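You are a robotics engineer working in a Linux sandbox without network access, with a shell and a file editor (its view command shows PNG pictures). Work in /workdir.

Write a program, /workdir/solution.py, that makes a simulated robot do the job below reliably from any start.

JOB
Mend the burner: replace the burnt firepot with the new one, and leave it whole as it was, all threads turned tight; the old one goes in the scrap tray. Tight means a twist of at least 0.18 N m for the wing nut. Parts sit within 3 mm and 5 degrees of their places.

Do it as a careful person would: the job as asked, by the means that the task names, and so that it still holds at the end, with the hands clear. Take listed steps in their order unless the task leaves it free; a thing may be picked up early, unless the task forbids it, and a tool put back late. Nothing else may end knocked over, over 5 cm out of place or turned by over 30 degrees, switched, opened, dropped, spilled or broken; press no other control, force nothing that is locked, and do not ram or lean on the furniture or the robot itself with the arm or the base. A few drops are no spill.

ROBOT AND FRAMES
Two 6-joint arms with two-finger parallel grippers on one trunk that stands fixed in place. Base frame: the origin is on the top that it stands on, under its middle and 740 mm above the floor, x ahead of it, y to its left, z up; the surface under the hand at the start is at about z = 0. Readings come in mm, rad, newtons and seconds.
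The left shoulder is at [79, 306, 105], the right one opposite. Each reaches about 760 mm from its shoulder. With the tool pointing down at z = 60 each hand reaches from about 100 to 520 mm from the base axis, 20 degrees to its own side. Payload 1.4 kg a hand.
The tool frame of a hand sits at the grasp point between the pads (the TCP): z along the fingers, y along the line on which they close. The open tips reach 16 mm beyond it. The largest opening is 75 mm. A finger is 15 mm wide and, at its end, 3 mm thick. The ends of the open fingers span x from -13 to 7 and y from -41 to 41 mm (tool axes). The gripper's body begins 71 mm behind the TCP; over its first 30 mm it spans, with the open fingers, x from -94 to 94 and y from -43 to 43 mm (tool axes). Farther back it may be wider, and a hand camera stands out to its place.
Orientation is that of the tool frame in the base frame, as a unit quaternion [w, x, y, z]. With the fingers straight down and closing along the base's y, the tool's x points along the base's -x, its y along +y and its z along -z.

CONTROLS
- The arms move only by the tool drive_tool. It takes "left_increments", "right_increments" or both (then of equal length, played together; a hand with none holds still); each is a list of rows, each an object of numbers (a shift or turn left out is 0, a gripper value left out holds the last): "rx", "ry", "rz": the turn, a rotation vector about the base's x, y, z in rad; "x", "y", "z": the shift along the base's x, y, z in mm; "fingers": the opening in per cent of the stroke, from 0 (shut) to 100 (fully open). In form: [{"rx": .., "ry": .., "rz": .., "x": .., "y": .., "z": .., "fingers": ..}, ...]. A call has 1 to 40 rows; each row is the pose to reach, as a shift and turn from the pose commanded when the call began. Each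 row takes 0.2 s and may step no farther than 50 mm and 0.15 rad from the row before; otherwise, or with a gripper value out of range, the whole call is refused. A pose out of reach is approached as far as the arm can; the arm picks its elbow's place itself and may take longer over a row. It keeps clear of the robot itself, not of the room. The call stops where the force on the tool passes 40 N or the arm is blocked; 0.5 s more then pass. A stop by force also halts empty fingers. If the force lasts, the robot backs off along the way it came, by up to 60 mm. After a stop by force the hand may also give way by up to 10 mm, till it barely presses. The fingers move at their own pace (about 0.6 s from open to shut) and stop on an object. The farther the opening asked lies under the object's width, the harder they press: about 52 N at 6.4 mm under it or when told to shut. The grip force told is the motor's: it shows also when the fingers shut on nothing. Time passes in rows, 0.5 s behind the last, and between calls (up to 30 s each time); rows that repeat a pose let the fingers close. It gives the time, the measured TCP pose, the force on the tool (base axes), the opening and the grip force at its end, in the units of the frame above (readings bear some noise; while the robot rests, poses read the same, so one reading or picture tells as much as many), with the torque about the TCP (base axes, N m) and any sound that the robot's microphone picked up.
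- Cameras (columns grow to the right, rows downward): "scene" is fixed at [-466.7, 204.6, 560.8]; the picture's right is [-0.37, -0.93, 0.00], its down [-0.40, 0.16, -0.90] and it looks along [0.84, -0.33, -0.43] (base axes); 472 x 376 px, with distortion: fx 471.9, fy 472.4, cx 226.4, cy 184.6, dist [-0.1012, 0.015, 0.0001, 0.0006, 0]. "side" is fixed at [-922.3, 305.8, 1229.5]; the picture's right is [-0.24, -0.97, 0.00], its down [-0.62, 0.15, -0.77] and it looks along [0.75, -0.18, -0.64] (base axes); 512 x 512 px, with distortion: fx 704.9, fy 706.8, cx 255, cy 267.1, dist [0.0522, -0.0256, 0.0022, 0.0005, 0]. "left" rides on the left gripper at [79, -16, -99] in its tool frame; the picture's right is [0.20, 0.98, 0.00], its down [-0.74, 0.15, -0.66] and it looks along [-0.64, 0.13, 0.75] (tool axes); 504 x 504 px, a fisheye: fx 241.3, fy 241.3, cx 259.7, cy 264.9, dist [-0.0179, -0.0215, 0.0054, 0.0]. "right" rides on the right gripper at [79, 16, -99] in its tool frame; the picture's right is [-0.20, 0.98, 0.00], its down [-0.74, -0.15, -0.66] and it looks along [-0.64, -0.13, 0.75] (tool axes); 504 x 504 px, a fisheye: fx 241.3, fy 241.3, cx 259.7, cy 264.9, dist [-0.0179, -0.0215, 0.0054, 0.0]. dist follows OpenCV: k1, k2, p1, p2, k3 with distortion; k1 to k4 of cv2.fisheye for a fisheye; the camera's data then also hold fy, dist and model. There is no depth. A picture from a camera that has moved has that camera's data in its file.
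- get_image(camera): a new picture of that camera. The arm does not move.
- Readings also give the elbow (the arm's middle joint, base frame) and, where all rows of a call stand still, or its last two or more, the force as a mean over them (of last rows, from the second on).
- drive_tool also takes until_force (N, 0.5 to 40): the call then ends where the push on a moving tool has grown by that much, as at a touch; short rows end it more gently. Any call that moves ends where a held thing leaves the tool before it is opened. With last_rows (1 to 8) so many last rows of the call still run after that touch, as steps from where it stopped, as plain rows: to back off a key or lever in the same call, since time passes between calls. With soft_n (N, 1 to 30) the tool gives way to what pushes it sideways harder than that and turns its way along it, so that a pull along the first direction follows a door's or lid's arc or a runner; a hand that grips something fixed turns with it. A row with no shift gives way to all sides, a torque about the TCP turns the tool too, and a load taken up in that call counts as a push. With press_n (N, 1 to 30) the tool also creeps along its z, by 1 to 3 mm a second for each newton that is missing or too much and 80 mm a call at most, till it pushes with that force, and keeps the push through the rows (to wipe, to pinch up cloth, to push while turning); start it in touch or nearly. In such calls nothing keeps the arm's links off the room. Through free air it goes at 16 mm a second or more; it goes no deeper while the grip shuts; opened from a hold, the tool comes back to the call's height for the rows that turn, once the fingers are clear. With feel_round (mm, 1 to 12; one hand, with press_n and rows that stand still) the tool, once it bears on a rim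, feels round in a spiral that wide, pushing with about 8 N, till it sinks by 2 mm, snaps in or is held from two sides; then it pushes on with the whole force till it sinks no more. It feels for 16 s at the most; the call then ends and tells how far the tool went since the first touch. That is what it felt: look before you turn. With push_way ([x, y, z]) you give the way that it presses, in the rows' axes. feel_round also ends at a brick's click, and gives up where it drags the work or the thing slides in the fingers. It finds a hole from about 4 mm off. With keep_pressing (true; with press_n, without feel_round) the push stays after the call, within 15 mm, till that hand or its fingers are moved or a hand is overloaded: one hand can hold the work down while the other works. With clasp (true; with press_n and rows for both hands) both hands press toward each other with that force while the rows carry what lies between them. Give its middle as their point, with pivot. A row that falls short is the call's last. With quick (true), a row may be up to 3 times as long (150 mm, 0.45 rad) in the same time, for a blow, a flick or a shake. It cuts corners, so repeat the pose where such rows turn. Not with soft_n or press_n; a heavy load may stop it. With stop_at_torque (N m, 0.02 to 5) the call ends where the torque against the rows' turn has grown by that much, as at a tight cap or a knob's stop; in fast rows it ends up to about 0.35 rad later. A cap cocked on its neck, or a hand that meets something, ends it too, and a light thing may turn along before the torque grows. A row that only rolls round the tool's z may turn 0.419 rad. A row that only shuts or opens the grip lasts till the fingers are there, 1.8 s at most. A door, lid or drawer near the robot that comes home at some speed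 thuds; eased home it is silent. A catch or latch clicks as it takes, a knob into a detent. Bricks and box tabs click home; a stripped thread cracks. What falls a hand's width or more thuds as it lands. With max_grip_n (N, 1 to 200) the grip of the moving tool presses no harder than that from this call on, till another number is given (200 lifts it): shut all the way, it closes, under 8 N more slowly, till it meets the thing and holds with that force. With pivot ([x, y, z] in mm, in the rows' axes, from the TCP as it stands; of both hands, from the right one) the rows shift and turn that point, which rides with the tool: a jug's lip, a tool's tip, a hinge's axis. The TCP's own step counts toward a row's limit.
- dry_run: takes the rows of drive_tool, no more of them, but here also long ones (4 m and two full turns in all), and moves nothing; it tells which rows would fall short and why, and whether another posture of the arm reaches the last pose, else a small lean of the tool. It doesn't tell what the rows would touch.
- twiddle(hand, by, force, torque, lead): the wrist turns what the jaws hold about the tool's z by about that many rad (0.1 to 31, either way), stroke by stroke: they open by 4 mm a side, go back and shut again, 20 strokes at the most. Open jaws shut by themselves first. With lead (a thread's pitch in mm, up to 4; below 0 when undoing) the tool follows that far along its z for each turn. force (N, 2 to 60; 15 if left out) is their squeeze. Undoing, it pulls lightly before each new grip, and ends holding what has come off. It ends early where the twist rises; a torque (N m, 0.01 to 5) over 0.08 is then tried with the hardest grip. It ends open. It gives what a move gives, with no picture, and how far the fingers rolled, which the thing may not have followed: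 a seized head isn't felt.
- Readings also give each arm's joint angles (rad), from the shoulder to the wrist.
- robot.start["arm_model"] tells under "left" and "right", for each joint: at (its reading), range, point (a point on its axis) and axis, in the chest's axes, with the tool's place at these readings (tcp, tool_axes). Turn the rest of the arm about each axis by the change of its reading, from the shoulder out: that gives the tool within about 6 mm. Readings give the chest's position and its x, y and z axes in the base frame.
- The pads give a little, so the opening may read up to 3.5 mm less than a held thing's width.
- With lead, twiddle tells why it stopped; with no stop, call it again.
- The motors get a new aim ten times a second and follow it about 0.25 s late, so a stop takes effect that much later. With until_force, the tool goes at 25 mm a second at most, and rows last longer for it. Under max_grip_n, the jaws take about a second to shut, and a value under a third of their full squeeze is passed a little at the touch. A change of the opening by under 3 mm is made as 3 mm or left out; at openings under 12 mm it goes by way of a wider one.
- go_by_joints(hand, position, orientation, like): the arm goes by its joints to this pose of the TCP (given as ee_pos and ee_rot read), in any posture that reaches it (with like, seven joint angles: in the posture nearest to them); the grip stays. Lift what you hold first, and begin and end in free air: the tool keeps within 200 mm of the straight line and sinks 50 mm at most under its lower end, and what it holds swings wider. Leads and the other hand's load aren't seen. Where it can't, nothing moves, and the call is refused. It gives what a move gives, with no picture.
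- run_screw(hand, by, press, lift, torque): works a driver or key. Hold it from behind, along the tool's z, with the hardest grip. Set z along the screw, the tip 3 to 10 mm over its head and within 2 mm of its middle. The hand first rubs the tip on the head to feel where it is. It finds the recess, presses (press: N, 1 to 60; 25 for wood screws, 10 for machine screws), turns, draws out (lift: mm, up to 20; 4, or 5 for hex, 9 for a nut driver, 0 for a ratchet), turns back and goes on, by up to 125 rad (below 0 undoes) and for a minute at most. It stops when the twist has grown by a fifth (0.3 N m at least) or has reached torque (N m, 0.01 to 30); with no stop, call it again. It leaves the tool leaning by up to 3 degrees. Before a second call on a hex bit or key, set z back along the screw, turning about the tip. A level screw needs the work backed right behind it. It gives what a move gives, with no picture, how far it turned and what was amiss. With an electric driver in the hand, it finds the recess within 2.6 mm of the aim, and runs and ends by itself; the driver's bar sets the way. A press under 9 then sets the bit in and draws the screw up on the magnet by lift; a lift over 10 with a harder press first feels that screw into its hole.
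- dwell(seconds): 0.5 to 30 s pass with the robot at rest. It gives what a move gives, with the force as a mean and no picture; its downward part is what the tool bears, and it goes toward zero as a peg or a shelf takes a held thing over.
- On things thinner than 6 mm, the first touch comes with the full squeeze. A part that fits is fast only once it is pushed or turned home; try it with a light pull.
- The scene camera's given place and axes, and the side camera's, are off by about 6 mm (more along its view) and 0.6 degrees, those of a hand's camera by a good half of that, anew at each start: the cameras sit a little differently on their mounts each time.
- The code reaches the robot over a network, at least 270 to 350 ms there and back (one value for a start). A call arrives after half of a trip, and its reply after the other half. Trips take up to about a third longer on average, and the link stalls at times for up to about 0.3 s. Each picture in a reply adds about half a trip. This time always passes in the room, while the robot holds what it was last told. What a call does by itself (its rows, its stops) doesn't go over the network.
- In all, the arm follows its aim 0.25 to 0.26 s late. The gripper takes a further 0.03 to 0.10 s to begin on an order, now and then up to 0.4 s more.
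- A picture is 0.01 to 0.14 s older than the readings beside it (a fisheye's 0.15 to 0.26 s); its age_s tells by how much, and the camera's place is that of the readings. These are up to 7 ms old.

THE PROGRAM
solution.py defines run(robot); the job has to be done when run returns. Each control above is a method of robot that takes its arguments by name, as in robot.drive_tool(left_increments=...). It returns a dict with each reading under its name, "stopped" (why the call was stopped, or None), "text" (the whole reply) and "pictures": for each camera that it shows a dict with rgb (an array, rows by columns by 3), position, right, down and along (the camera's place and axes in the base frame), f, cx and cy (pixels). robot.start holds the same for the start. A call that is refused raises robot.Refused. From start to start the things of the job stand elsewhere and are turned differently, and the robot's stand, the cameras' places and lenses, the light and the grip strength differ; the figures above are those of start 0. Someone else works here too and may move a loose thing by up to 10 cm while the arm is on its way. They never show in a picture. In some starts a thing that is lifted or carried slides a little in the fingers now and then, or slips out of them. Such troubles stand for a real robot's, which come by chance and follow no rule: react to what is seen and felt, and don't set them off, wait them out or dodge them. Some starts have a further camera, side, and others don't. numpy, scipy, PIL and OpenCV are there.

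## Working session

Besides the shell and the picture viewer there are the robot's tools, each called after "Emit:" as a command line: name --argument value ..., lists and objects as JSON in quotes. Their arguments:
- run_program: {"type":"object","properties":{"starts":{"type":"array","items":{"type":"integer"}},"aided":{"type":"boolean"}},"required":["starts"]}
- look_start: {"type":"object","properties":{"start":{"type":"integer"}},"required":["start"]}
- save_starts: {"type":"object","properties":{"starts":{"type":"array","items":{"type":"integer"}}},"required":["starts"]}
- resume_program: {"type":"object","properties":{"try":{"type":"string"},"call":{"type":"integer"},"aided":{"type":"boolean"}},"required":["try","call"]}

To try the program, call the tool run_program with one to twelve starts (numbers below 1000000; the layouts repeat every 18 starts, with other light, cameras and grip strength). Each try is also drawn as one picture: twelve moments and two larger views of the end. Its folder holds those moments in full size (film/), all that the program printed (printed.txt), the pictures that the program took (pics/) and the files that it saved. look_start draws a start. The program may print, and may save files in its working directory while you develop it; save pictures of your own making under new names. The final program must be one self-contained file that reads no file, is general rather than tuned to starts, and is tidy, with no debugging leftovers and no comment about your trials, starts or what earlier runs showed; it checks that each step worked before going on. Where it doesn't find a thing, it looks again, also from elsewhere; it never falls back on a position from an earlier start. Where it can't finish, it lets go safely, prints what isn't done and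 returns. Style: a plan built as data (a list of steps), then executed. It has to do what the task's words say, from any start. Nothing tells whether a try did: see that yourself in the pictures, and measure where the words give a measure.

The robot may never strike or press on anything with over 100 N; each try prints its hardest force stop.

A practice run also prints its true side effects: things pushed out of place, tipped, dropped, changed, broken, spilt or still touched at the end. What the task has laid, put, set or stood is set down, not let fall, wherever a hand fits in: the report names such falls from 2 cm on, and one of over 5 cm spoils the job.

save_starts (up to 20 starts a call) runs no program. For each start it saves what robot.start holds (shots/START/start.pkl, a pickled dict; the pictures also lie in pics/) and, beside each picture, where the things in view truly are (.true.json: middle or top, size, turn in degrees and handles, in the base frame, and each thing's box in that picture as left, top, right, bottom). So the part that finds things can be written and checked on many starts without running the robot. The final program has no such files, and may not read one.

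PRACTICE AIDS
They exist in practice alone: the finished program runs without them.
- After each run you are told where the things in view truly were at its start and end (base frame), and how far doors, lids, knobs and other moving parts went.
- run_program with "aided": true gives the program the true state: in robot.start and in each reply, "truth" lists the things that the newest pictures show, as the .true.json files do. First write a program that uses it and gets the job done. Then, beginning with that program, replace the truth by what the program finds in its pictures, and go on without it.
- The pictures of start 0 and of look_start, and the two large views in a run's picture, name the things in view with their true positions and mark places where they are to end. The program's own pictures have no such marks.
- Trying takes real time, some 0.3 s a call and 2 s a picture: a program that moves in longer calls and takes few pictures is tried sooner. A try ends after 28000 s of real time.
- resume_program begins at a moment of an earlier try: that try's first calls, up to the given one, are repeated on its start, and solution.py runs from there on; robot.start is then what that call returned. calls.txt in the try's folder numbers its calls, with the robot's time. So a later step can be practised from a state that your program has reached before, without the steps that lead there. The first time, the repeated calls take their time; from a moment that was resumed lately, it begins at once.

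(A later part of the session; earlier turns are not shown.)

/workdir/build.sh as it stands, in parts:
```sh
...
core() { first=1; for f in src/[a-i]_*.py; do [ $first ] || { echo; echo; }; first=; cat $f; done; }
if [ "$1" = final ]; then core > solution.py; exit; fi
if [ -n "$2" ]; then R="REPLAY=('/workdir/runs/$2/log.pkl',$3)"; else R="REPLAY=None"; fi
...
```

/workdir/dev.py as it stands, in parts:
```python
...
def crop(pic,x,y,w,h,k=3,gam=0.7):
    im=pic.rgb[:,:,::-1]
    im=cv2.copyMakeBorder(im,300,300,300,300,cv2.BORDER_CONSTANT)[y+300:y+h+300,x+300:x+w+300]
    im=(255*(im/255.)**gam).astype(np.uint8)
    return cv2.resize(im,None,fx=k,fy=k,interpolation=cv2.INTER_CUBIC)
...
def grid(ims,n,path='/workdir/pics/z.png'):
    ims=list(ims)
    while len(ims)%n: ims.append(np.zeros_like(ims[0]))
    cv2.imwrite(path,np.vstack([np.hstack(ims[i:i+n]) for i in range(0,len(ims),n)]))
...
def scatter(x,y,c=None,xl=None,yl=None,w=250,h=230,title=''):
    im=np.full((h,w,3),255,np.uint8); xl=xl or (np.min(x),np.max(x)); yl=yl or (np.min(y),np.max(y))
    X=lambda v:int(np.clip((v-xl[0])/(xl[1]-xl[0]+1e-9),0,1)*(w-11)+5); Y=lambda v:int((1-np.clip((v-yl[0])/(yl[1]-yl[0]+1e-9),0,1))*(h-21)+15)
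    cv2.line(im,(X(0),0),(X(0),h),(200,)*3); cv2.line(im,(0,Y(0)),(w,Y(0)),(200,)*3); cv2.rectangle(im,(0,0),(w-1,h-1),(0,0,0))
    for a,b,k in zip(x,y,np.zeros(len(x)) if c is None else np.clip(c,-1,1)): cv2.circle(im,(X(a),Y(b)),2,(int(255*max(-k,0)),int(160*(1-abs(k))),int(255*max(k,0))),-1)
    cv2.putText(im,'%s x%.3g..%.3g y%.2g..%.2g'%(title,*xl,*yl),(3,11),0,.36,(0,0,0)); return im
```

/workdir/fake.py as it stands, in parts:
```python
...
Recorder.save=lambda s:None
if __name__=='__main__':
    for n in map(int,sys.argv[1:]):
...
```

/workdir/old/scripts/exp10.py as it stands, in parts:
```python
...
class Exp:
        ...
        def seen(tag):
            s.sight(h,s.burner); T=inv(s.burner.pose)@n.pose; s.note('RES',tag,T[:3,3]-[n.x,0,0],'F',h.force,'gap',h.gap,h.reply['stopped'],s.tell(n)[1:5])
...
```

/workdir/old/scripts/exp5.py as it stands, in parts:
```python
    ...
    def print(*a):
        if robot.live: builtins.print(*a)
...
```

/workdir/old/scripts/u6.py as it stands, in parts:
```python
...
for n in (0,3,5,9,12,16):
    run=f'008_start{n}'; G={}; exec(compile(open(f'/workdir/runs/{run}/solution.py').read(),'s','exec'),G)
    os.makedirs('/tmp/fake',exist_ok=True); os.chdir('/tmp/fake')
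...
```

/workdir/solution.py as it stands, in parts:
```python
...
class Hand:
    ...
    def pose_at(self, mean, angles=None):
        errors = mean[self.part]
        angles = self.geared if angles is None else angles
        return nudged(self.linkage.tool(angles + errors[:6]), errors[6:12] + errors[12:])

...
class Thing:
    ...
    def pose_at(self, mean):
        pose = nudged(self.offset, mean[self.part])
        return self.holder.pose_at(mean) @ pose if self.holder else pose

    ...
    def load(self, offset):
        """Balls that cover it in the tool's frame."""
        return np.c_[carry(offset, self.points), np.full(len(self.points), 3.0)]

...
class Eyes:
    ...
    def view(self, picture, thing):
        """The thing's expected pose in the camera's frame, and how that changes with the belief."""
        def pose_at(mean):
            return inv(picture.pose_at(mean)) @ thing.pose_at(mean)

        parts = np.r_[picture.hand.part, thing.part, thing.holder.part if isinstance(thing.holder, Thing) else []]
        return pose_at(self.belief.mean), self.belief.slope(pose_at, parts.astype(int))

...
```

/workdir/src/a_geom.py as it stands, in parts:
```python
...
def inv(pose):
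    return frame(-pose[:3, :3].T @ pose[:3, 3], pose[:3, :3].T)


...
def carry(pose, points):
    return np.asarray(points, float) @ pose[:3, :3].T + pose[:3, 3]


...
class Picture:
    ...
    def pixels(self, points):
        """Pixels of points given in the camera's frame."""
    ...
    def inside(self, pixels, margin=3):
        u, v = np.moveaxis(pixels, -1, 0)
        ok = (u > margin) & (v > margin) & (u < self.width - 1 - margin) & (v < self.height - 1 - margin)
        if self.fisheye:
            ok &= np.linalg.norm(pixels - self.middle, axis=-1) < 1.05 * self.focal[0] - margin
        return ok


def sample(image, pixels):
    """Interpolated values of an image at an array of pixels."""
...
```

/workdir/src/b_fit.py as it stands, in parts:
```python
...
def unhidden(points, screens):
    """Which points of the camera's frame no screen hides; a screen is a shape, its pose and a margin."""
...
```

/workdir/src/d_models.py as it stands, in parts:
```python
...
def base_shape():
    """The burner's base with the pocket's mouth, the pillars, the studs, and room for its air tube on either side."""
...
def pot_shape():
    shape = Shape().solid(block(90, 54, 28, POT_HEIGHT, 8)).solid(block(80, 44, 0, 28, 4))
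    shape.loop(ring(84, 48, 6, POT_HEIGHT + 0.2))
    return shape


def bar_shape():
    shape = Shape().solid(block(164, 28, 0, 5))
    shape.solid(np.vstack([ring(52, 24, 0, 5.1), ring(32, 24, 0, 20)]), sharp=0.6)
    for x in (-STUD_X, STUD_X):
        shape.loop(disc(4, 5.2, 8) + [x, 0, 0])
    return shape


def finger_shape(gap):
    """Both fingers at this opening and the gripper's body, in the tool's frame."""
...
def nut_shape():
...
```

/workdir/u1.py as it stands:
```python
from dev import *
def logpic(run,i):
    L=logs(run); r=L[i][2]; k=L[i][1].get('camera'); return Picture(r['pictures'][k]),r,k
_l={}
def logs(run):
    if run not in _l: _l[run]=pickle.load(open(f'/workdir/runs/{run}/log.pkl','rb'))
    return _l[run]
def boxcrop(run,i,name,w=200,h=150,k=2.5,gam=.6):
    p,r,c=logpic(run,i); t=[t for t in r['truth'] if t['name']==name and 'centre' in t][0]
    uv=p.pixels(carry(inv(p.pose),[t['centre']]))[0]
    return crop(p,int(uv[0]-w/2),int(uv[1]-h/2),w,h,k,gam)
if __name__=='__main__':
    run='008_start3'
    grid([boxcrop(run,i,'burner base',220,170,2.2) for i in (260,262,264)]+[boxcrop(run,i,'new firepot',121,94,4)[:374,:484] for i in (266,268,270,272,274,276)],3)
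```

```bash
cd /workdir; sed -n '165,457p' runs/012_start0/notes.txt | grep -v -e ' way ' -e ' aim ' -e come_to -e 'see burner' -e ' plans' | cut -c1-150 | sed 's/  */ /g'
```

```text
137 373 see second nut OK ex0.73/33/c0 d [-0.0 0.0 -0.2 0.1 0.0 0.1] loc [0.6 0.0 19.5 -0.1 0.2 16.6] err [-3 2 6 -0] tilt0 
138 375 reach miss 1.8 [1.0 0.8 2.3] F[-1 -1 2] 
140 379 lower 5.0 F[-0 0 5] 
144 383 see second nut OK ex0.50/32/c1 el0.51/32/c0/0.80 d [1.8 0.5 -3.0 0.0 0.0 -1.0] at [144.8 -99.7 3.7 179.2 0.0] err [-5 0 4 -1] tilt0 
145 385 lay_aside bar
145 385 fetch bar
145 385 pick left bar
149 392 reach miss 0.9 [0.4 -0.7 0.5] F[4 -4 3] 
153 396 reach miss 1.0 [-0.6 -0.7 0.6] F[-2 2 -1] 
156 399 taken left gap 23.6 lean 0 
158 401 see bar OK ex0.75/165/c0 d [-0.5 -0.1 0.3 -0.1 0.2 0.1] loc [-0.6 -0.1 22.8 0.1 0.1 -0.1] err [-2 2 4 -1] tilt0 
159 403 free_spot [295.0 500.0 0.0 -60.0 0.0] 
159 403 set_down left bar
162 414 see bar OK ex0.82/181/c1 d [-0.1 -0.0 0.2 0.3 0.3 0.0] loc [-0.5 -0.1 22.7 -0.1 0.4 -0.1] err [-0 2 2 -1] tilt2 
164 417 reach miss 0.4 [-0.1 -0.4 -0.2] F[-2 -2 -3] 
167 421 lower 1.9 F[-2 -1 2] 
171 426 see bar OK ex0.77/204/c2 d [-0.6 -1.1 -1.5 0.0 0.6 -0.1] at [295.0 501.4 1.0 -60.0 0.3] err [-2 1 1 -0] tilt0 
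172 428 discard old pot
172 428 fetch old pot
172 428 pick right old pot
176 438 reach miss 1.6 [-0.4 1.1 2.0] F[-1 1 2] 
181 444 reach miss 1.9 [-0.7 -0.5 -3.4] F[-1 0 -0] 
186 449 reach miss 2.7 [-0.6 -2.1 -3.3] F[-0 -1 0] 
191 454 reach miss 2.2 [-0.6 -1.6 -2.8] F[-1 -2 -2] 
193 457 taken right gap 53.7 lean 8 
195 459 see old pot OK ex0.65/146/c0 d [0.1 0.0 0.3 0.2 -0.0 -0.2] loc [5.0 -0.0 50.5 -12.5 0.4 -179.4] err [1 4 3 0] tilt1 
196 461 set_down right old pot tray
198 471 see old pot OK ex0.66/164/c0 d [-0.3 -0.1 0.1 -0.1 0.2 0.0] loc [4.7 0.1 50.4 -12.1 0.2 -179.5] err [-0 3 -1 0] tilt0 
198 471 see tray OK ex0.59/94/c1 el0.39/74/c1/0.49 d [-4.3 1.4 0.5 0.1 0.1 -0.1] at [451.6 -181.8 -0.6 11.1 0.1] err [-3 2 -10 0] tilt0 
201 475 reach miss 1.3 [-0.8 -0.4 -1.9] F[-2 -1 -6] 
202 475 see old pot OK ex0.61/150/c0 ex0.61/150/c0 d [0.1 -0.1 0.0 -0.0 -0.1 -0.0] loc [4.8 0.2 50.4 -12.2 0.2 -179.4] err [1 4 -1 0] tilt0 
202 475 see tray OK ex0.55/93/c2 el0.29/57/c0/0.57 d [0.8 0.4 1.3 -0.0 -0.1 0.1] at [451.9 -181.6 0.1 11.2 0.1] err [-3 2 -9 0] tilt0 
203 477 reach miss 0.7 [-0.1 -0.0 -1.4] F[-1 -1 -5] 
204 477 see old pot OK ex0.59/145/c0 ex0.59/145/c0 d [-0.1 0.0 -0.0 0.0 0.1 0.0] loc [4.7 0.1 50.4 -12.1 0.2 -179.5] err [1 2 -0 0] tilt0 
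204 477 see tray OK ex0.56/93/c1 el0.27/55/c1/0.49 d [0.3 -0.3 0.1 -0.0 0.0 -0.1] at [452.1 -181.6 0.2 11.1 0.1] err [-3 2 -9 0] tilt0 
206 480 reach miss 0.9 [0.0 0.4 -1.5] F[-5 0 -3] 
210 485 lower -0.4 F[4 2 4] 
214 490 see tray OK ex0.55/237/c0 el0.55/237/c0/0.61 d [0.0 -0.0 -0.9 0.2 -0.1 0.0] at [452.0 -181.7 -0.5 11.1 0.1] err [-3 2 -10 0] tilt0 
214 490 see old pot OK ex0.71/148/c1 d [0.4 0.2 -0.3 0.1 -0.3 -0.1] loc [-2.1 -0.5 3.6 179.9 0.3] err [1 3 -1 -0] tilt0 
215 492 fit_in new pot
215 492 fetch new pot
215 492 pick right new pot
217 494 see new pot OK ex0.85/174/c1 d [2.4 1.3 2.9 -0.4 0.5 -0.1] at [289.6 -140.7 0.2 47.9 0.2] err [2 2 0 -0] tilt0 
219 497 reach miss 1.6 [1.6 0.3 -0.3] F[3 3 1] 
220 497 see new pot OK ex0.80/192/c0 d [0.3 0.3 0.6 -0.1 0.1 0.0] at [289.6 -140.3 0.5 47.9 0.3] err [2 3 1 -0] tilt0 
224 502 reach miss 1.6 [-1.5 -0.1 0.2] F[-2 -2 -1] 
225 502 see new pot OK ex0.76/206/c0 d [-0.1 0.7 -0.3 -0.0 0.1 -0.0] at [289.3 -139.9 0.3 47.8 0.3] err [1 3 0 -0] tilt0 
227 506 taken right gap 53.9 lean 8 
229 509 see new pot OK ex0.69/169/c0 d [-0.5 -0.1 -0.2 -0.3 0.3 0.4] loc [6.2 -0.1 54.5 0.3 8.2 -0.4] err [2 3 0 1] tilt1 
232 520 see new pot OK ex0.76/189/c0 d [0.1 0.1 -0.0 0.1 -0.1 0.0] loc [6.0 -0.0 54.5 0.2 8.1 -0.4] err [4 2 5 -1] tilt3 
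235 524 reach miss 0.9 [-0.5 -0.2 -1.3] F[3 4 -2] 
236 524 see new pot OK ex0.72/179/c0 d [0.1 0.0 -0.0 0.0 -0.1 -0.0] loc [5.9 -0.0 54.6 0.1 8.0 -0.4] err [1 5 3 1] tilt1 
238 527 reach miss 0.6 [-0.2 0.4 -0.9] F[1 6 -1] 
239 527 see new pot OK ex0.77/192/c0 d [-0.1 -0.0 0.0 -0.0 0.0 -0.0] loc [6.0 -0.0 54.6 0.2 8.1 -0.4] err [1 3 2 0] tilt0 
245 535 lower 0.3 F[3 6 5] 
246 535 see new pot OK ex0.87/170/c0 d [-0.9 0.1 0.1 0.1 0.9 -0.1] loc [6.9 0.0 54.3 0.1 8.9 -0.3] err [1 4 3 1] tilt0 
246 535 seated True [1.1 0.3 0.4 179.5 0.8] 
250 541 see new pot OK ex0.82/166/c0 d [0.1 0.2 0.0 0.1 -0.1 -0.0] loc [0.8 0.3 22.6 179.5 0.2] err [1 3 1 1] tilt0 
250 541 seated True [0.8 0.3 0.6 179.5 0.2] 
251 543 fit_in bar
251 543 fetch bar
251 543 pick left bar
254 550 see bar OK ex0.74/177/c1 d [-0.7 0.6 0.2 0.1 0.1 0.0] at [293.9 502.5 1.2 -59.8 0.4] err [-3 2 1 0] tilt0 
256 554 reach miss 0.5 [0.3 0.1 -0.8] F[-1 0 -1] 
257 554 see bar OK ex0.73/206/c1 d [-0.2 0.8 0.1 0.1 0.2 -0.1] at [294.1 502.6 1.1 -59.8 0.5] err [-3 3 1 0] tilt0 
259 557 reach miss 0.9 [-0.2 -0.7 1.1] F[-0 1 1] 
260 557 see bar OK ex0.76/222/c1 d [-0.2 -1.0 0.0 0.2 0.1 0.1] at [293.5 502.2 1.2 -59.8 0.5] err [-3 2 1 0] tilt0 
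262 560 taken left gap 23.6 lean 0 
264 562 see bar OK ex0.73/154/c0 d [0.4 -0.1 0.1 0.1 0.1 0.2] loc [0.8 -0.1 24.4 -0.1 0.3 -0.2] err [-4 3 1 0] tilt1 
268 575 see bar OK ex0.72/151/c0 d [-0.1 -0.0 0.3 -0.1 0.2 0.1] loc [0.9 -0.1 24.1 0.0 0.5 -0.3] err [-1 5 3 1] tilt1 
270 578 reach miss 1.3 [1.2 -0.2 -0.9] F[5 -4 1] 
271 578 see bar OK ex0.67/140/c0 d [-0.0 -0.0 0.0 -0.1 -0.0 -0.0] loc [1.0 -0.1 24.1 0.1 0.5 -0.2] err [-0 3 3 0] tilt0 
274 582 reach miss 0.3 [0.2 -0.1 -0.4] F[1 1 -3] 
275 582 see bar OK ex0.70/146/c0 d [0.1 0.0 0.0 0.0 -0.1 -0.0] loc [0.9 -0.1 24.1 0.1 0.4 -0.2] err [-1 4 3 -0] tilt0 
276 584 reach miss 0.6 [-0.3 -0.5 0.3] F[2 -2 -1] 
277 584 see bar OK ex0.73/154/c0 d [-0.0 -0.0 -0.0 -0.0 0.0 -0.0] loc [0.9 -0.1 24.1 0.1 0.4 -0.2] err [-1 3 3 -0] tilt0 
281 590 lower -0.0 F[3 -6 6] 
282 590 see bar OK ex0.72/131/c0 d [-0.1 -0.0 -0.0 -0.1 0.2 0.0] loc [1.0 -0.1 24.1 0.2 0.6 -0.2] err [-1 3 2 -0] tilt0 
282 590 seated True [-1.3 -0.1 0.5 0.0 0.1] 
286 595 see bar OK ex0.75/173/c0 d [0.2 0.1 -0.4 -0.1 -0.0 -0.0] loc [-1.4 -0.2 82.7 0.0 0.1] err [-1 3 2 -0] tilt0 
286 595 seated True [-1.4 -0.2 0.7 0.0 0.1] 
287 597 screw_on first nut
287 597 start_thread first nut
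287 597 fetch first nut
287 597 pick left first nut
290 604 see first nut OK ex0.68/40/c1 d [0.0 0.8 -0.5 0.1 0.0 -0.6] at [219.4 349.8 0.5 91.0 0.0] err [-3 3 1 -0] tilt0 
291 606 reach miss 1.4 [0.8 1.0 -0.4] F[1 -1 3] 
292 606 see first nut OK ex0.68/49/c1 d [-0.1 -0.3 0.6 -0.0 0.0 -0.5] at [219.5 349.7 1.0 90.5 0.0] err [-2 3 1 -0] tilt0 
294 609 reach miss 1.0 [-0.2 1.0 0.3] F[-0 1 1] 
295 609 see first nut OK ex0.62/49/c0 d [0.1 -0.3 0.1 -0.0 -0.0 0.1] at [219.7 349.7 1.0 90.6 0.0] err [-2 3 1 -0] tilt0 
297 612 taken left gap 13.4 lean 0 
299 614 see first nut OK ex0.70/36/c1 d [-0.1 -0.3 -0.2 0.1 -0.3 1.0] loc [0.5 -0.3 18.4 -0.1 -0.4 -16.0] err [-3 3 1 1] tilt0 
302 622 see first nut OK ex0.62/32/c0 ex0.62/32/c0 d [0.1 0.1 0.1 -0.1 0.2 0.0] loc [0.5 -0.2 18.3 -0.0 -0.2 -16.0] err [0 2 2 1] tilt0 
304 625 reach miss 1.1 [-0.8 0.4 -0.7] F[1 0 -1] 
305 625 see first nut OK ex0.65/34/c0 d [-0.1 -0.0 -0.0 -0.1 -0.2 0.1] loc [0.6 -0.2 18.4 0.0 -0.4 -16.1] err [-0 2 2 0] tilt1 
307 628 reach miss 0.3 [0.2 0.1 -0.0] F[-0 -0 0] 
308 628 see first nut OK ex0.65/35/c0 d [-0.2 0.0 0.2 -0.0 -0.0 -0.1] loc [0.8 -0.2 18.2 0.1 -0.4 -16.0] err [-1 2 2 0] tilt1 
311 632 reach miss 0.5 [-0.3 0.1 0.7] F[0 -0 1] 
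312 632 see first nut OK ex0.67/35/c0 d [0.0 -0.0 0.0 -0.0 -0.2 0.1] loc [0.7 -0.2 18.2 0.0 -0.7 -16.1] err [-1 3 2 0] tilt1 
315 642 comes_up False 2.0 F[-1 4 -11] 
315 642 set_nut 92.80 gap 13.3 tq 0.00 F[-1 4 -11] err [-0 2 2 -2] tilt0 
316 646 reach miss 0.8 [0.8 0.2 -0.0] F[1 -2 1] 
317 646 reach miss 0.8 [0.8 0.0 0.2] F[1 -2 1] 
318 652 set_nut 92.30 gap 13.3 tq 0.09 F[1 -1 1] err [-0 2 2 -2] tilt0 
319 656 reach miss 0.9 [0.1 -0.9 0.2] F[0 -2 1] 
320 660 set_nut 91.80 gap 13.3 tq 0.11 F[2 -2 1] err [-0 2 1 -2] tilt0 
322 665 reach miss 1.2 [-0.8 0.7 -1.2] F[3 -0 2] 
323 669 set_nut 91.30 gap 13.3 tq 0.11 F[1 -4 1] err [-0 1 2 -2] tilt0 
324 673 reach miss 1.0 [0.6 -0.1 -1.5] F[2 -1 2] 
325 673 reach miss 1.0 [0.5 0.4 -1.5] F[2 -1 2] 
326 678 set_nut 90.80 gap 13.3 tq 0.09 F[1 -1 0] err [-0 2 1 -2] tilt0 
327 682 reach miss 0.7 [-0.4 -0.2 -0.9] F[1 -2 1] 
328 686 set_nut 90.30 gap 13.4 tq 0.09 F[2 -1 0] err [-0 2 2 -3] tilt0 
330 692 reach miss 0.6 [-0.6 -0.0 0.3] F[2 -3 0] 
331 696 set_nut 89.80 gap 13.3 tq 0.07 F[3 -3 3] err [-0 1 1 -2] tilt0 
332 700 reach miss 1.1 [-0.1 1.0 0.8] F[1 -2 2] 
333 700 reach miss 1.2 [-0.6 1.0 0.6] F[1 -2 2] 
334 706 set_nut 89.30 gap 13.3 tq 0.07 F[4 -3 2] err [-0 2 2 -2] tilt0 
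335 710 reach miss 1.1 [0.2 1.0 -1.1] F[2 -2 2] 
336 714 set_nut 88.80 gap 13.3 tq 0.10 F[2 -3 3] err [-0 2 2 -2] tilt0 
337 718 reach miss 1.1 [-0.3 1.0 -0.4] F[2 -1 1] 
338 722 set_nut 88.30 gap 13.3 tq 0.09 F[2 -3 2] err [-0 2 2 -2] tilt0 
339 726 reach miss 0.6 [-0.4 -0.3 0.7] F[1 -2 1] 
340 726 reach miss 0.6 [-0.5 -0.2 0.7] F[1 -2 1] 
342 742 set_nut 87.80 gap 13.3 tq 0.07 F[2 -1 2] err [-0 2 2 -3] tilt0 
344 747 reach miss 0.7 [0.1 0.4 -1.0] F[-0 3 -1] 
346 764 set_nut 87.30 gap 13.3 tq 0.13 F[0 -2 1] err [-0 2 2 -2] tilt0 
347 768 reach miss 0.9 [0.7 0.4 0.5] F[1 -2 0] 
348 770 STOP left stopped in row 4 (left hand): the torque grew by the amount asked; the commanded pose is n F [0 1 1] tq-0.05
348 770 set_nut 87.00 gap 13.3 tq -0.05 F[0 1 1] err [-0 2 2 4] tilt0 
355 778 set_nut 87.00 gap 13.3 tq 0.46 F[-3 7 0] err [-0 2 2 -5] tilt0 
355 778 tighten True enough 0.39 read 0.46 
359 782 see first nut OK ex0.72/46/c0 d [-0.0 0.4 0.1 -0.0 0.0 5.1] loc [-68.3 -0.0 87.2 95.7 0.0] err [-1 3 2 0] tilt0 
359 782 seated True [-0.3 -0.0 0.2 95.7 0.0] 
360 785 screw_on second nut
360 785 start_thread second nut
360 785 fetch second nut
360 785 pick left second nut
363 792 see second nut OK ex0.64/38/c0 d [-1.2 -0.9 -0.1 -0.1 0.0 0.1] at [147.0 -98.9 3.5 179.4 0.0] err [-3 1 4 -1] tilt0 
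366 796 reach miss 1.7 [0.4 0.9 -2.7] F[-1 0 -2] 
367 796 see second nut OK ex0.61/44/c2 el0.60/43/c1/0.84 d [-0.6 0.5 1.4 0.2 -0.0 0.2] at [147.3 -99.0 4.3 179.5 0.1] err [-3 1 5 -0] tilt0 
368 798 reach miss 1.0 [-0.6 -0.3 -1.4] F[-0 -0 -2] 
369 798 see second nut OK ex0.62/46/c1 el0.61/45/c1/0.80 d [-0.7 0.6 1.3 0.1 -0.0 -0.1] at [147.7 -99.2 5.1 179.5 0.1] err [-2 1 5 -1] tilt0 
372 802 reach miss 0.5 [0.2 0.4 0.1] F[0 -0 1] 
373 802 see second nut OK ex0.64/52/c1 d [-0.6 0.0 0.9 0.0 0.0 -0.2] at [148.0 -99.2 5.6 179.4 0.1] err [-2 1 6 -1] tilt0 
375 806 taken left gap 13.4 lean 0 
377 808 see second nut OK ex0.61/31/c0 ex0.61/32/c0 d [0.3 -0.3 -0.2 0.1 -1.1 1.0] loc [0.1 -0.2 17.3 -0.2 -1.2 -16.0] err [-2 1 5 0] tilt1 
380 818 see second nut OK ex0.68/34/c1 d [0.3 0.0 -0.4 0.1 -0.1 0.5] loc [-0.2 -0.1 17.7 -0.3 -1.3 -16.5] err [-1 1 0 0] tilt0 
383 822 reach miss 0.8 [-0.4 -0.4 1.0] F[-3 1 -2] 
384 822 see second nut OK ex0.68/35/c0 d [-0.1 0.0 0.2 0.0 0.2 0.1] loc [-0.1 -0.1 17.5 -0.3 -1.2 -16.6] err [-0 1 2 1] tilt1 
385 824 reach miss 0.5 [-0.4 0.1 -0.5] F[0 -0 -1] 
389 828 reach miss 0.7 [0.4 -0.5 -0.6] F[-4 4 -2] 
390 828 see second nut OK ex0.65/34/c2 d [-0.6 0.0 0.5 0.0 1.0 0.1] loc [0.5 -0.2 17.0 -0.2 -0.2 -16.8] err [-1 0 2 0] tilt1 
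394 833 reach miss 1.5 [-1.3 0.7 1.2] F[-3 2 -1] 
395 833 see second nut OK ex0.65/33/c0 d [-0.2 0.0 0.2 -0.0 0.1 0.1] loc [0.6 -0.2 16.9 -0.2 -0.1 -16.8] err [-2 1 2 0] tilt1 
397 836 reach miss 0.5 [-0.2 0.4 0.4] F[-2 1 -1] 
398 836 see second nut OK ex0.65/33/c0 d [-0.1 0.0 0.1 0.0 -0.0 -0.0] loc [0.8 -0.2 16.7 -0.2 -0.1 -16.8] err [-2 0 1 0] tilt0 
401 846 comes_up False 2.7 F[-2 5 -10] 
401 846 set_nut 92.80 gap 13.4 tq 0.00 F[-2 5 -10] err [-0 1 1 -2] tilt0 
405 853 reach miss 0.5 [0.2 0.4 -0.0] F[2 -3 1] 
406 853 reach miss 0.4 [-0.1 -0.2 -0.4] F[2 -3 1] 
407 858 set_nut 92.30 gap 13.4 tq 0.06 F[3 -2 3] err [-0 1 2 -2] tilt0 
408 863 reach miss 0.6 [-0.3 -0.1 -0.8] F[2 -1 1] 
409 867 set_nut 91.80 gap 13.3 tq 0.07 F[2 -3 3] err [-0 1 1 -1] tilt0 
410 871 reach miss 0.8 [0.4 -0.3 -1.4] F[-0 1 -0] 
411 876 set_nut 91.30 gap 13.3 tq 0.05 F[2 -4 2] err [-0 1 2 -1] tilt0 
413 881 reach miss 0.7 [-0.3 0.4 1.0] F[-4 3 -3] 
414 881 reach miss 0.9 [0.4 0.3 1.5] F[-4 3 -3] 
415 886 set_nut 90.80 gap 13.3 tq 0.09 F[3 -4 3] err [-1 1 1 -2] tilt0 
416 890 reach miss 0.8 [-0.2 0.3 -1.4] F[-2 2 -1] 
417 895 set_nut 90.30 gap 13.4 tq 0.10 F[3 -5 2] err [-1 1 1 -1] tilt0 
418 899 reach miss 0.8 [0.3 -0.7 0.2] F[0 0 -0] 
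419 903 set_nut 89.80 gap 13.3 tq 0.06 F[3 -5 2] err [-1 1 1 -1] tilt0 
421 908 reach miss 1.0 [0.8 0.2 0.8] F[5 -4 2] 
422 908 reach miss 0.4 [0.1 -0.3 0.4] F[5 -4 2] 
423 913 set_nut 89.30 gap 13.4 tq 0.09 F[2 -4 3] err [-0 1 1 -2] tilt0 
425 918 reach miss 1.1 [-0.3 -1.0 0.8] F[0 -1 2] 
426 923 set_nut 88.80 gap 13.3 tq 0.10 F[0 -2 5] err [-0 1 1 -2] tilt0 
427 926 reach miss 1.3 [-0.6 -0.6 -1.8] F[2 -3 2] 
428 932 set_nut 88.30 gap 13.3 tq 0.11 F[1 -3 2] err [-0 1 1 -2] tilt0 
429 936 reach miss 0.7 [-0.1 -0.6 -0.6] F[1 -1 1] 
430 936 reach miss 1.0 [0.7 0.6 -0.2] F[1 -1 1] 
432 954 set_nut 87.80 gap 13.3 tq 0.07 F[2 -2 1] err [-1 1 1 -2] tilt0 
433 958 reach miss 1.3 [0.7 1.0 -0.7] F[2 -3 2] 
435 974 set_nut 87.30 gap 13.3 tq 0.12 F[3 -3 2] err [-1 1 1 -2] tilt0 
436 978 reach miss 1.0 [-0.1 -0.1 1.9] F[-1 -0 1] 
437 981 STOP left stopped in row 5 (left hand): the torque grew by the amount asked; the commanded pose is n F [1 -1 1] tq-0.15
437 981 set_nut 87.00 gap 13.4 tq -0.15 F[1 -1 1] err [-1 1 1 9] tilt0 
442 986 set_nut 87.00 gap 13.3 tq 0.42 F[-5 4 -0] err [-1 1 1 -4] tilt0 
442 986 tighten True enough 0.39 read 0.42 
446 991 see second nut OK ex0.69/42/c1 d [0.0 0.1 -0.4 -0.0 0.0 4.5] loc [67.9 0.0 86.6 92.5 0.0] err [-0 1 1 1] tilt0 
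446 991 seated True [-0.1 0.0 -0.4 92.5 0.0] 
447 993 rest
```

```bash
cd /workdir; show() { grep -n -m1 'left the tool' runs/012_start$1/notes.txt | cut -d: -f1; }; for s in 5 9 11; do n=$(show $s); echo "== $s"; sed -n "$((n-9)),$((n+$([ $s = 9 ] && echo 8 || echo 34)))p" runs/012_start$s/notes.txt | cut -c1-170 | sed 's/  */ /g' | grep -v -e ' way ' -e ' aim '; done
```

```text
== 5
92 238 see second nut OK ex0.68/37/c0 d [0.0 0.1 -0.3 -0.0 0.0 0.6] loc [68.0 0.1 86.7 0.6 0.0] err [-3 1 0 0] tilt0 
92 238 set_nut 86.68 gap 55.2 tq 0.05 F[-5 -1 -3] err [-3 1 1 0] tilt0 
92 238 come_to right burner 35
94 242 see burner OK ex0.85/432/c0 d [-0.7 -0.7 0.2 -0.0 0.2 -0.1] at [381.4 -105.8 0.6 -32.5 0.1] err [-2 1 0 -1] tilt0 
95 244 reach miss 1.0 [0.6 0.2 1.2] F[-6 -1 -2] 
96 244 see burner OK ex0.85/408/c1 d [1.1 1.1 0.2 0.1 -0.1 -0.2] at [382.2 -105.5 0.3 -32.6 0.1] err [-2 1 -0 -1] tilt0 
97 246 reach miss 1.3 [-1.0 0.0 -1.3] F[5 2 3] 
98 248 STOP right stopped in row 5 (right hand): the held thing left the tool; the commanded pose is now the F [1 0 0] tq0.01
98 248 !! Trouble('the right arm was stopped in row 5 (right hand): the held thing left the tool; the commanded pose is now the measured one')
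98 248 recover
101 253 unscrew second nut
101 253 come_to_nut second nut 0.26
101 253 plans r2.3/4 r2.3/4 r2.5/8 
101 253 come_to right burner 65 55.00
103 255 see burner OK ex0.72/398/c0 d [-0.6 0.5 -0.3 0.2 -0.0 0.1] at [381.9 -105.4 0.0 -32.4 0.0] err [-2 1 -0 -0] tilt0 
103 255 plans r2.1/4 r2.1/4 r2.4/8 
103 255 come_to right burner 45
105 258 see burner OK ex0.70/284/c0 d [0.4 -0.2 0.7 0.0 0.0 0.0] at [381.9 -105.6 0.5 -32.4 0.0] err [-2 1 -0 -0] tilt0 
105 258 come_to right burner 45
107 263 see burner OK ex0.71/418/c0 d [0.3 0.3 -0.7 0.1 0.0 0.2] at [382.0 -105.7 0.2 -32.3 0.1] err [-2 1 -0 -0] tilt0 
108 263 see second nut OK ex0.74/42/c1 d [0.1 0.1 -0.3 -0.0 0.0 7.6] loc [68.1 0.1 86.7 8.3 0.0] err [-2 1 0 -0] tilt0 
108 263 set_nut 86.74 gap 54.7 tq 0.03 F[1 0 -1] err [-2 1 0 -0] tilt0 
108 263 come_to right burner 35
110 267 see burner OK ex0.77/388/c0 d [-0.8 -0.5 0.5 0.1 0.0 0.0] at [381.6 -105.9 0.4 -32.3 0.1] err [-2 1 -0 -0] tilt0 
112 270 reach miss 1.2 [1.2 -0.2 -0.3] F[-6 -1 -4] 
113 270 see burner OK ex0.76/420/c0 d [0.4 -0.1 -0.6 0.1 -0.0 -0.1] at [381.6 -106.1 0.0 -32.3 0.1] err [-2 0 -0 -0] tilt0 
115 272 reach miss 0.8 [0.2 0.5 -1.2] F[-4 -2 -2] 
116 279 set_nut 87.34 gap 13.2 tq -0.05 F[6 2 4] err [-3 0 1 2] tilt0 
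118 284 reach miss 1.3 [-0.8 0.0 -2.0] F[-1 1 -2] 
119 284 see burner OK ex0.67/433/c1 d [-0.8 -1.5 -0.5 -0.3 0.3 0.1] at [381.6 -106.1 -0.0 -32.3 0.2] err [-2 0 -1 -0] tilt0 
119 284 reach miss 0.8 [-0.1 0.6 -1.2] F[-1 1 -2] 
120 293 set_nut 87.84 gap 13.3 tq -0.07 F[5 3 2] err [-3 0 -0 2] tilt0 
122 298 reach miss 0.9 [0.4 -0.3 -1.3] F[-4 0 -4] 
123 303 set_nut 88.34 gap 13.2 tq -0.06 F[7 3 3] err [-3 0 0 1] tilt0 
125 308 reach miss 0.5 [0.2 0.5 -0.4] F[-2 -1 -2] 
126 312 set_nut 88.84 gap 13.3 tq -0.09 F[6 3 2] err [-3 0 -0 2] tilt0 
== 9
146 381 reach miss 0.6 [-0.6 0.1 0.3] F[1 3 2] 
147 381 see burner OK ex0.81/473/c0 d [0.1 -0.3 0.0 -0.0 0.0 -0.0] at [245.0 -117.5 1.5 83.6 0.2] err [-8 3 1 -0] tilt0 
149 385 taken right gap 23.6 lean 0 
151 387 see bar OK ex0.84/177/c0 d [-0.4 0.2 -0.0 0.2 0.0 0.2] loc [-0.2 0.2 23.3 -0.2 0.0 -0.2] err [-9 1 3 -1] tilt0 
152 388 plans r0.0/0 r1.2/8 r1.2/8 
152 388 free_spot [445.0 -25.0 0.0 -60.0 0.0] 
152 388 set_down right bar
153 390 STOP right stopped in row 1 (right hand): the held thing left the tool; the commanded pose is now the F [0 -1 1] tq0.03
153 390 !! Trouble('the right arm was stopped in row 1 (right hand): the held thing left the tool; the commanded pose is now the measured one')
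153 390 recover
155 393 lay_aside bar
155 393 discard old pot
155 393 fetch old pot
155 393 plans r0.0/0 r0.0/0 r0.5/8 
155 393 pick right old pot
155 393 come_to right burner 73.00 75.00
== 11
366 809 reach miss 0.5 [-0.2 0.3 0.8] F[-2 2 -2] 
367 809 see second nut OK ex0.72/51/c1 d [-0.4 0.1 0.4 0.1 -0.0 0.3] at [321.0 -48.6 3.7 -149.7 0.0] err [-2 -3 4 0] tilt0 
368 811 reach miss 0.8 [0.3 0.7 -0.1] F[2 -2 2] 
369 811 see second nut OK ex0.71/55/c1 d [-0.1 -0.2 -0.7 0.1 -0.0 0.2] at [320.9 -48.4 3.2 -149.6 0.1] err [-2 -2 3 0] tilt0 
371 815 taken left gap 13.3 lean 0 
373 817 see second nut OK ex0.76/39/c0 d [-0.1 0.1 -0.0 -0.1 0.2 0.4] loc [0.3 -0.1 18.9 0.2 0.2 164.6] err [-2 -2 3 -0] tilt0 
374 819 come_to left burner 35
375 821 STOP left stopped in row 1 (left hand): the held thing left the tool; the commanded pose is now the F [-0 0 0] tq-0.02
375 821 !! Trouble('the left arm was stopped in row 1 (left hand): the held thing left the tool; the commanded pose is now the measured one')
375 821 recover
377 824 screw_on second nut
377 824 start_thread second nut
377 824 fetch second nut
377 824 plans l0.0/0 l0.0/0 l0.9/4 
377 824 pick left second nut
377 824 come_to left second nut 57.00 41.50
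380 827 see second nut OK ex0.51/18/c1 el0.46/28/c2/0.64 d [-15.9 27.0 0.2 -0.0 0.0 -22.0] at [346.5 -60.9 0.2 -171.0 0.0] err [5 5 4 -44] tilt116 
380 827 !! Trouble("the second nut isn't where it was")
380 827 recover
382 831 screw_on second nut
382 831 start_thread second nut
382 831 fetch second nut
382 831 plans l0.0/0 l0.0/0 l0.9/4 
382 831 pick left second nut
382 831 come_to left second nut 57.00 41.50
385 834 see second nut OK ex0.44/25/c8 el0.41/26/c1/0.55 d [7.2 4.3 1.7 0.0 -0.1 -2.7] at [342.4 -64.5 1.7 -173.8 0.1] err [1 2 6 -47] tilt116 
386 837 reach miss 1.5 [1.5 0.2 -0.2] F[1 -0 2] 
387 837 see second nut OK ex0.45/30/c5 el0.42/30/c1/0.88 d [0.3 3.4 -1.5 -0.0 0.0 -0.8] at [342.6 -66.9 0.3 -174.5 0.1] err [2 -1 5 -47] tilt116 
388 839 reach miss 1.4 [-0.5 -1.2 -0.4] F[-6 9 -2] 
389 839 see second nut NO ex0.41/28/c2 el0.45/35/c1/0.79 d [-0.0 0.0 -0.0 0.0 0.0 0.0] at [342.6 -66.9 0.3 -174.5 0.1] err [2 -1 5 -47] tilt116 
389 839 !! Trouble("the second nut isn't where it was")
389 839 recover
392 845 screw_on second nut
392 845 start_thread second nut
392 845 fetch second nut
392 845 plans l0.0/0 l0.0/0 l0.9/4 
392 845 pick left second nut
392 845 come_to left second nut 57.00 41.50
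```

```bash
cd /workdir; export OMP_NUM_THREADS=1; cat > /tmp/a2.py <<'EOF'
import sys; sys.path.insert(0,'/workdir')
from u1 import *
L=logs('012_start9')
last=None
for i in range(148,200):
    t=[(t['centre'],t['yaw'],t['tilt']) for t in L[i][2].get('truth',[]) if t['name']=='baffle bar']
    if t and t!=last: print(i,L[i][0],L[i][2].get('t'),t,L[i][2].get('right_ee_pos')); last=t
print(L[153][1]['right_increments'][:2]); print(L[153][2]['text'][:300])
idx=[i for i in range(150,185) if L[i][0]=='get_image'][:3]
ims=[logpic('012_start9',i)[0].rgb[40:420,:,::-1] for i in idx]
L=logs('012_start11')
for i in range(372,381):
    t=[(t['centre'],t['yaw'],t['tilt'],t['foot_top_z']) for t in L[i][2].get('truth',[]) if t['name']=='wing nut']
    print(i,L[i][0],L[i][2].get('t'),t[-1:],L[i][2].get('left_ee_pos'))
for i in (380,385,387):
    p,r,c=logpic('012_start11',i); t=[t for t in r['truth'] if t['name']=='wing nut'][-1]
    uv=p.pixels(carry(inv(p.pose),[t['centre']]))[0]
    ims.append(crop(p,int(uv[0]-63),int(uv[1]-47),126,95,4,1))
grid(ims,3)
EOF
python3 /tmp/a2.py
```

```text
148 drive_tool 383.3 [([253.0, -120.0, 92.0], -96.0, 0)] [252.1, -112.3, 108.4]
149 drive_tool 384.7 [([252.0, -120.0, 92.0], -96.0, 0)] [252.4, -112.3, 108.3]
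150 drive_tool 386.6 [([254.0, -118.0, 110.0], -96.0, 0)] [252.9, -110.9, 127.4]
152 drive_tool 388.5 [([255.0, -117.0, 106.0], -97.0, 2)] [253.6, -110.0, 148.8]
153 drive_tool 390.4 [([409.0, -145.0, 10.0], -122.0, 180)] [254.2, -109.7, 154.9]
[{'x': -2.1109340835691626, 'y': 0.9855075169566732, 'z': 13.509101987383673, 'rx': -0.0030794668091046447, 'ry': 0.003157391251302974, 'rz': 0.007795298827475771}, {'x': 3.0403592652934037, 'y': 0.9092886012486332, 'z': 13.559673428787079, 'rx': 0.004430747252003175, 'ry': 0.0008408736468960915, 'rz': -0.07069691379851824}]
t: 390.4
left_ee_pos: [269.4, 333.4, 311.7]
left_ee_rot: [0.313, -0.077, 0.946, 0.024]
left_force: [-0.3, 0.3, 0.3]
left_ft_torque: [-0.05, -0.01, 0.01]
left_finger_gap: 75.0
left_grasp_force: 0.0
left_joint angles: [-0.161, -0.363, 0.0, 1.384, 1.482, 1.569, 0.003]
left_elbow: [-13.0, 288.0, 351.9]

372 drive_tool 816.8 [([323.0, -46.0, 29.0], -149.0, 0, [18.0, 40.0])] [319.8, -47.9, 42.2]
373 get_image None [([323.0, -46.0, 29.0], -149.0, 0, [18.0, 40.0])] None
374 drive_tool 818.9 [([323.0, -45.0, 43.0], -147.0, 1, [32.0, 55.0])] [319.7, -47.5, 62.8]
375 drive_tool 820.6 [([341.0, -66.0, 7.0], -127.0, 116, [-5.0, 18.0])] [318.5, -45.6, 62.4]
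376 drive_tool 822.0 [([341.0, -66.0, 7.0], -127.0, 116, [-5.0, 18.0])] [318.5, -45.1, 64.9]
377 drive_tool 823.7 [([341.0, -66.0, 7.0], -127.0, 116, [-5.0, 18.0])] [318.4, -45.0, 66.0]
378 drive_tool 825.8 [([341.0, -66.0, 7.0], -127.0, 116, [-5.0, 18.0])] [318.0, -44.6, 66.3]
379 drive_tool 826.9 [([341.0, -66.0, 7.0], -127.0, 116, [-5.0, 18.0])] [319.0, -45.4, 79.9]
380 get_image None [([341.0, -66.0, 7.0], -127.0, 116, [-5.0, 18.0])] None
```

View /workdir/pics/z.png

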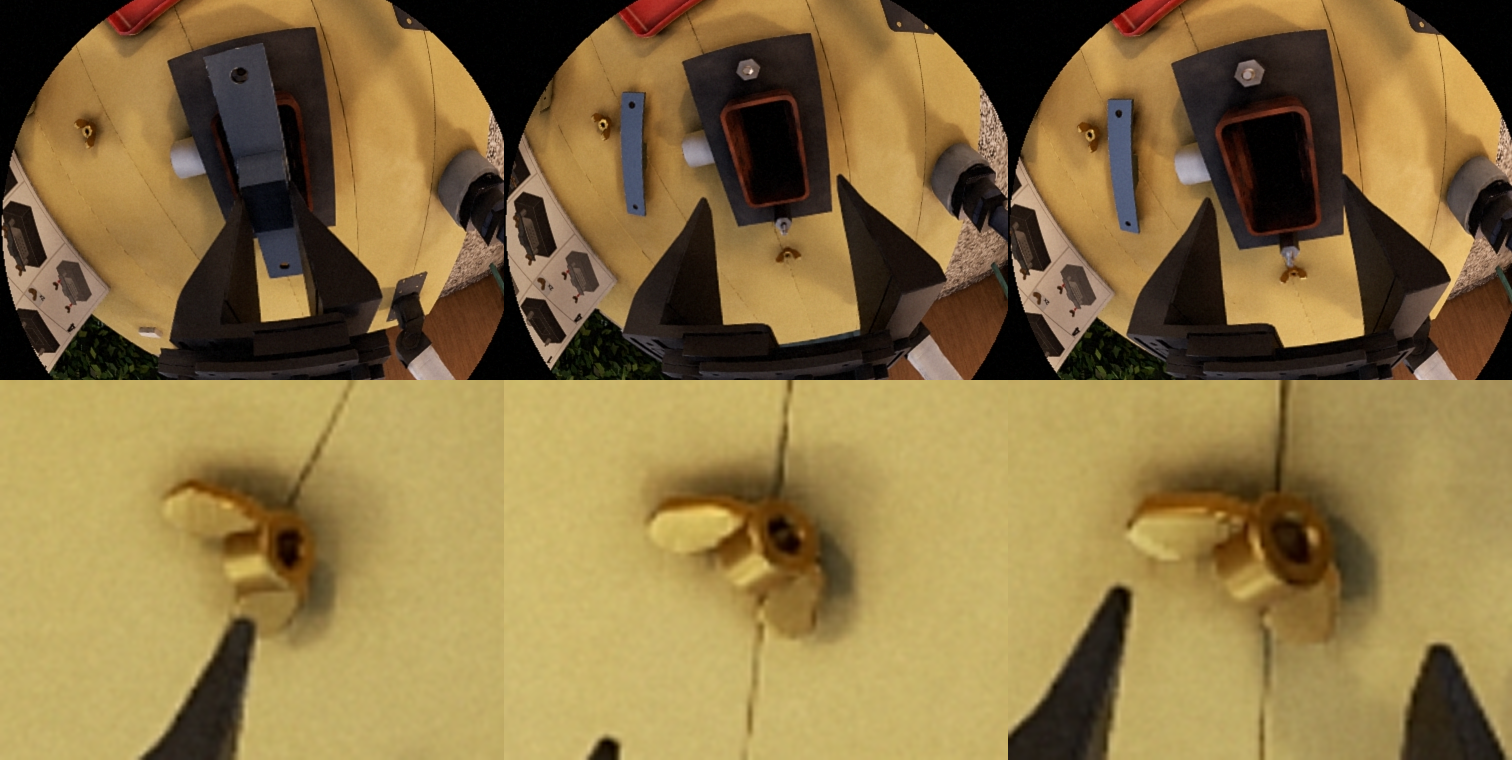

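```bash
cd /workdir; export OMP_NUM_THREADS=1 OPENBLAS_NUM_THREADS=1; cat > replay.py <<'EOF'
"""Replays a run offline with the solution.py it was made with; saves every sighting and the job's state after each trouble and step."""
import sys,os,pickle,numpy as np
def state(job):
    name=lambda h:None if h is None else getattr(h,'name',None) or h.side
    return dict(mean=job.eyes.belief.mean.copy(),cover=job.eyes.belief.cover.copy(),free=job.free_table,busy=name(job.busy),
      hands={h.side:{k:getattr(h,k) for k in('geared','sag','mount','command','opening','angles','gap')}|dict(load=name(h.load)) for h in job.hands},
      things={n:dict(holder=name(t.holder),local=t.local,pose=t.pose,found=t.found) for n,t in job.things.items()})
def replay(run,hook=None):
    G={}; exec(compile(open(f'/workdir/runs/{run}/solution.py').read(),'solution.py','exec'),G)
    os.makedirs(f'/tmp/replay/{run}',exist_ok=True); os.chdir(f'/tmp/replay/{run}')
    G['REPLAY']=(f'/workdir/runs/{run}/log.pkl',10**6); D=G['Dev']; seen=[]; states={}
    def h(eyes,p,t,fits,before):
        seen.append(dict(i=len(D.rec.log)-1,name=t.name,side=p.hand.side,pose=eyes.view(p,t)[0],share=fits[0][1].share,camera=p.pose_at(eyes.belief.mean),state=state(D.job)))
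        seen[-1]['state'].pop('cover'); seen[-1]['state'].pop('free')
    D.hook=h; old=G['note']
    def note(*a):
        if D.job is not None and hasattr(D.job,'busy') and (D.depth==0 or a[0] in('!!','taken')): states[len(D.rec.log)-1]=state(D.job)|dict(at=a[0])
        old(*a)
    G['note']=note
    try: G['run'](None if False else type('R',(),dict(Refused=ValueError,__bool__=lambda s:False))() and None)
    except SystemExit: pass
    pickle.dump(dict(seen=seen,states=states),open(f'/workdir/runs/{run}/seen.pkl','wb'))
if __name__=='__main__':
    for r in sys.argv[1:]: replay(r); print(r,'done',flush=True)
EOF
sed -i "s/try: G\['run'\](None if False.*/try: G['run'](None)/" replay.py
(time python3 replay.py 012_start11 012_start2 012_start3 > /tmp/r1.txt 2>&1 &  python3 replay.py 012_start9 012_start0 012_start5 > /tmp/r2.txt 2>&1; wait); cut -c1-100 /tmp/r1.txt /tmp/r2.txt | grep -v Trouble; for s in 11 9 0; do diff <(cut -c1-60 runs/012_start$s/notes.txt | sed 's/cpu.*//') <(cut -c1-60 /tmp/replay/012_start$s/notes.txt| sed 's/cpu.*//') | wc -l; done; python3 -c "
import pickle
for s,i,h in ((9,153,'right'),(11,375,'left'),(5,98,'right')):
    L=pickle.load(open(f'/workdir/runs/012_start{s}/log.pkl','rb')); print([(L[j][2].get(h+'_finger_gap'),L[j][2].get(h+'_grasp_force')) for j in (i-3,i-1,i,i+1)])"
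```

```text
Not done: screw the second wing nut on, tight; take the hands clear
012_start11 done
Not done: put the burnt firepot in the scrap tray; set the new firepot in the burner; put the baffle
012_start2 done
The burner is mended.
012_start3 done
Not done: put the baffle bar back; screw the first wing nut on, tight; screw the second wing nut on,
012_start9 done
The burner is mended.
012_start0 done
The burner is mended.
012_start5 done
0
0
0
[(23.6, 53.6), (24.1, 0.0), (0.0, 38.5), (0.0, 38.9)]
[(13.3, 53.0), (14.4, 0.0), (0.0, 40.5), (0.0, 40.3)]
[(55.2, 0.0), (55.2, 0.0), (13.0, 54.0), (13.0, 53.6)]
real	3m3.341s
user	2m55.202s
sys	0m4.552s
```

```bash
cd /workdir; export OMP_NUM_THREADS=1 OPENBLAS_NUM_THREADS=1; cat > /tmp/a3.py <<'EOF'
import sys; sys.path.insert(0,'/workdir')
from u1 import *
SH={'old pot':pot_shape(),'new pot':pot_shape(),'bar':bar_shape(),'first nut':nut_shape(),'second nut':nut_shape(),'burner':base_shape()}
rng=np.random.default_rng(0); D={k:[] for k in('old pot','new pot','bar','nut','burner','table')}
for s in (0,2,3,5,9,11):
    run=f'012_start{s}'; S=pickle.load(open(f'runs/{run}/seen.pkl','rb'))['seen']
    for e in S:
        if e['name'] not in SH or e['share']<.58 or (e['name']=='burner' and rng.random()>.2): continue
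        p,r,c=logpic(run,e['i']); st=e['state']; h=st['hands'][e['side']]
        f=np.log(cv2.GaussianBlur(p.rgb.astype(np.float32),(0,0),.9)+6); F=np.dstack([f[...,0]-f[...,1],f[...,1]-f[...,2],f[...,1]])
        lk=(F[...,0]>0)&(F[...,0]<.4)&(F[...,1]>.25)&(F[...,2]>4); m=np.median(F[lk],0)
        pts=np.vstack([rng.dirichlet(np.ones(len(c))*.15,40)@c for c in SH[e['name']].corners]); P=carry(e['pose'],pts)
        scr=[(finger_shape(h['gap']),inv(h['mount']),2)]+[(SH[n],inv(e['camera'])@t['pose'],1) for n,t in st['things'].items() if n in SH and n!=e['name'] and (t['found'])]
        P=P[unhidden(P,scr)]; uv=p.pixels(P); uv=uv[p.inside(uv)]
        v=sample(F,uv)-m*[0,0,1]
        D[e['name'].split()[-1] if 'nut' in e['name'] else e['name']]+=[np.r_[x,m,s] for x in v[rng.permutation(len(v))[:25]]]
        D['table']+=[np.r_[x-m*[0,0,1],m,s] for x in F[lk][rng.integers(lk.sum(),size=4)]]
    import u1; u1._l.clear()
pickle.dump(D,open('/tmp/col.pkl','wb'))
ims=[]
for k,v in D.items():
    v=np.array(v); v=v[rng.permutation(len(v))[:900]]
    ims.append(scatter(v[:,0]-v[:,3],v[:,1]-v[:,4],(v[:,2]+1)/1.2,(-.6,.8),(-1,1.2),w=330,h=330,title=k))
grid(ims,3)
v=np.array(D['table'])
for s in (0,2,3,5,9,11): print(s,np.percentile(v[v[:,6]==s][:,3:6],[10,90],axis=0).ravel())
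EOF
python3 /tmp/a3.py
```

```text
0 [0.15 0.42 4.8  0.19 0.45 4.98]
2 [0.17 0.47 4.71 0.21 0.51 5.17]
3 [0.16 0.48 4.91 0.19 0.5  5.05]
5 [0.15 0.48 5.05 0.17 0.5  5.16]
9 [0.24 0.57 4.84 0.27 0.61 5.01]
11 [0.11 0.46 4.93 0.15 0.52 5.19]
```

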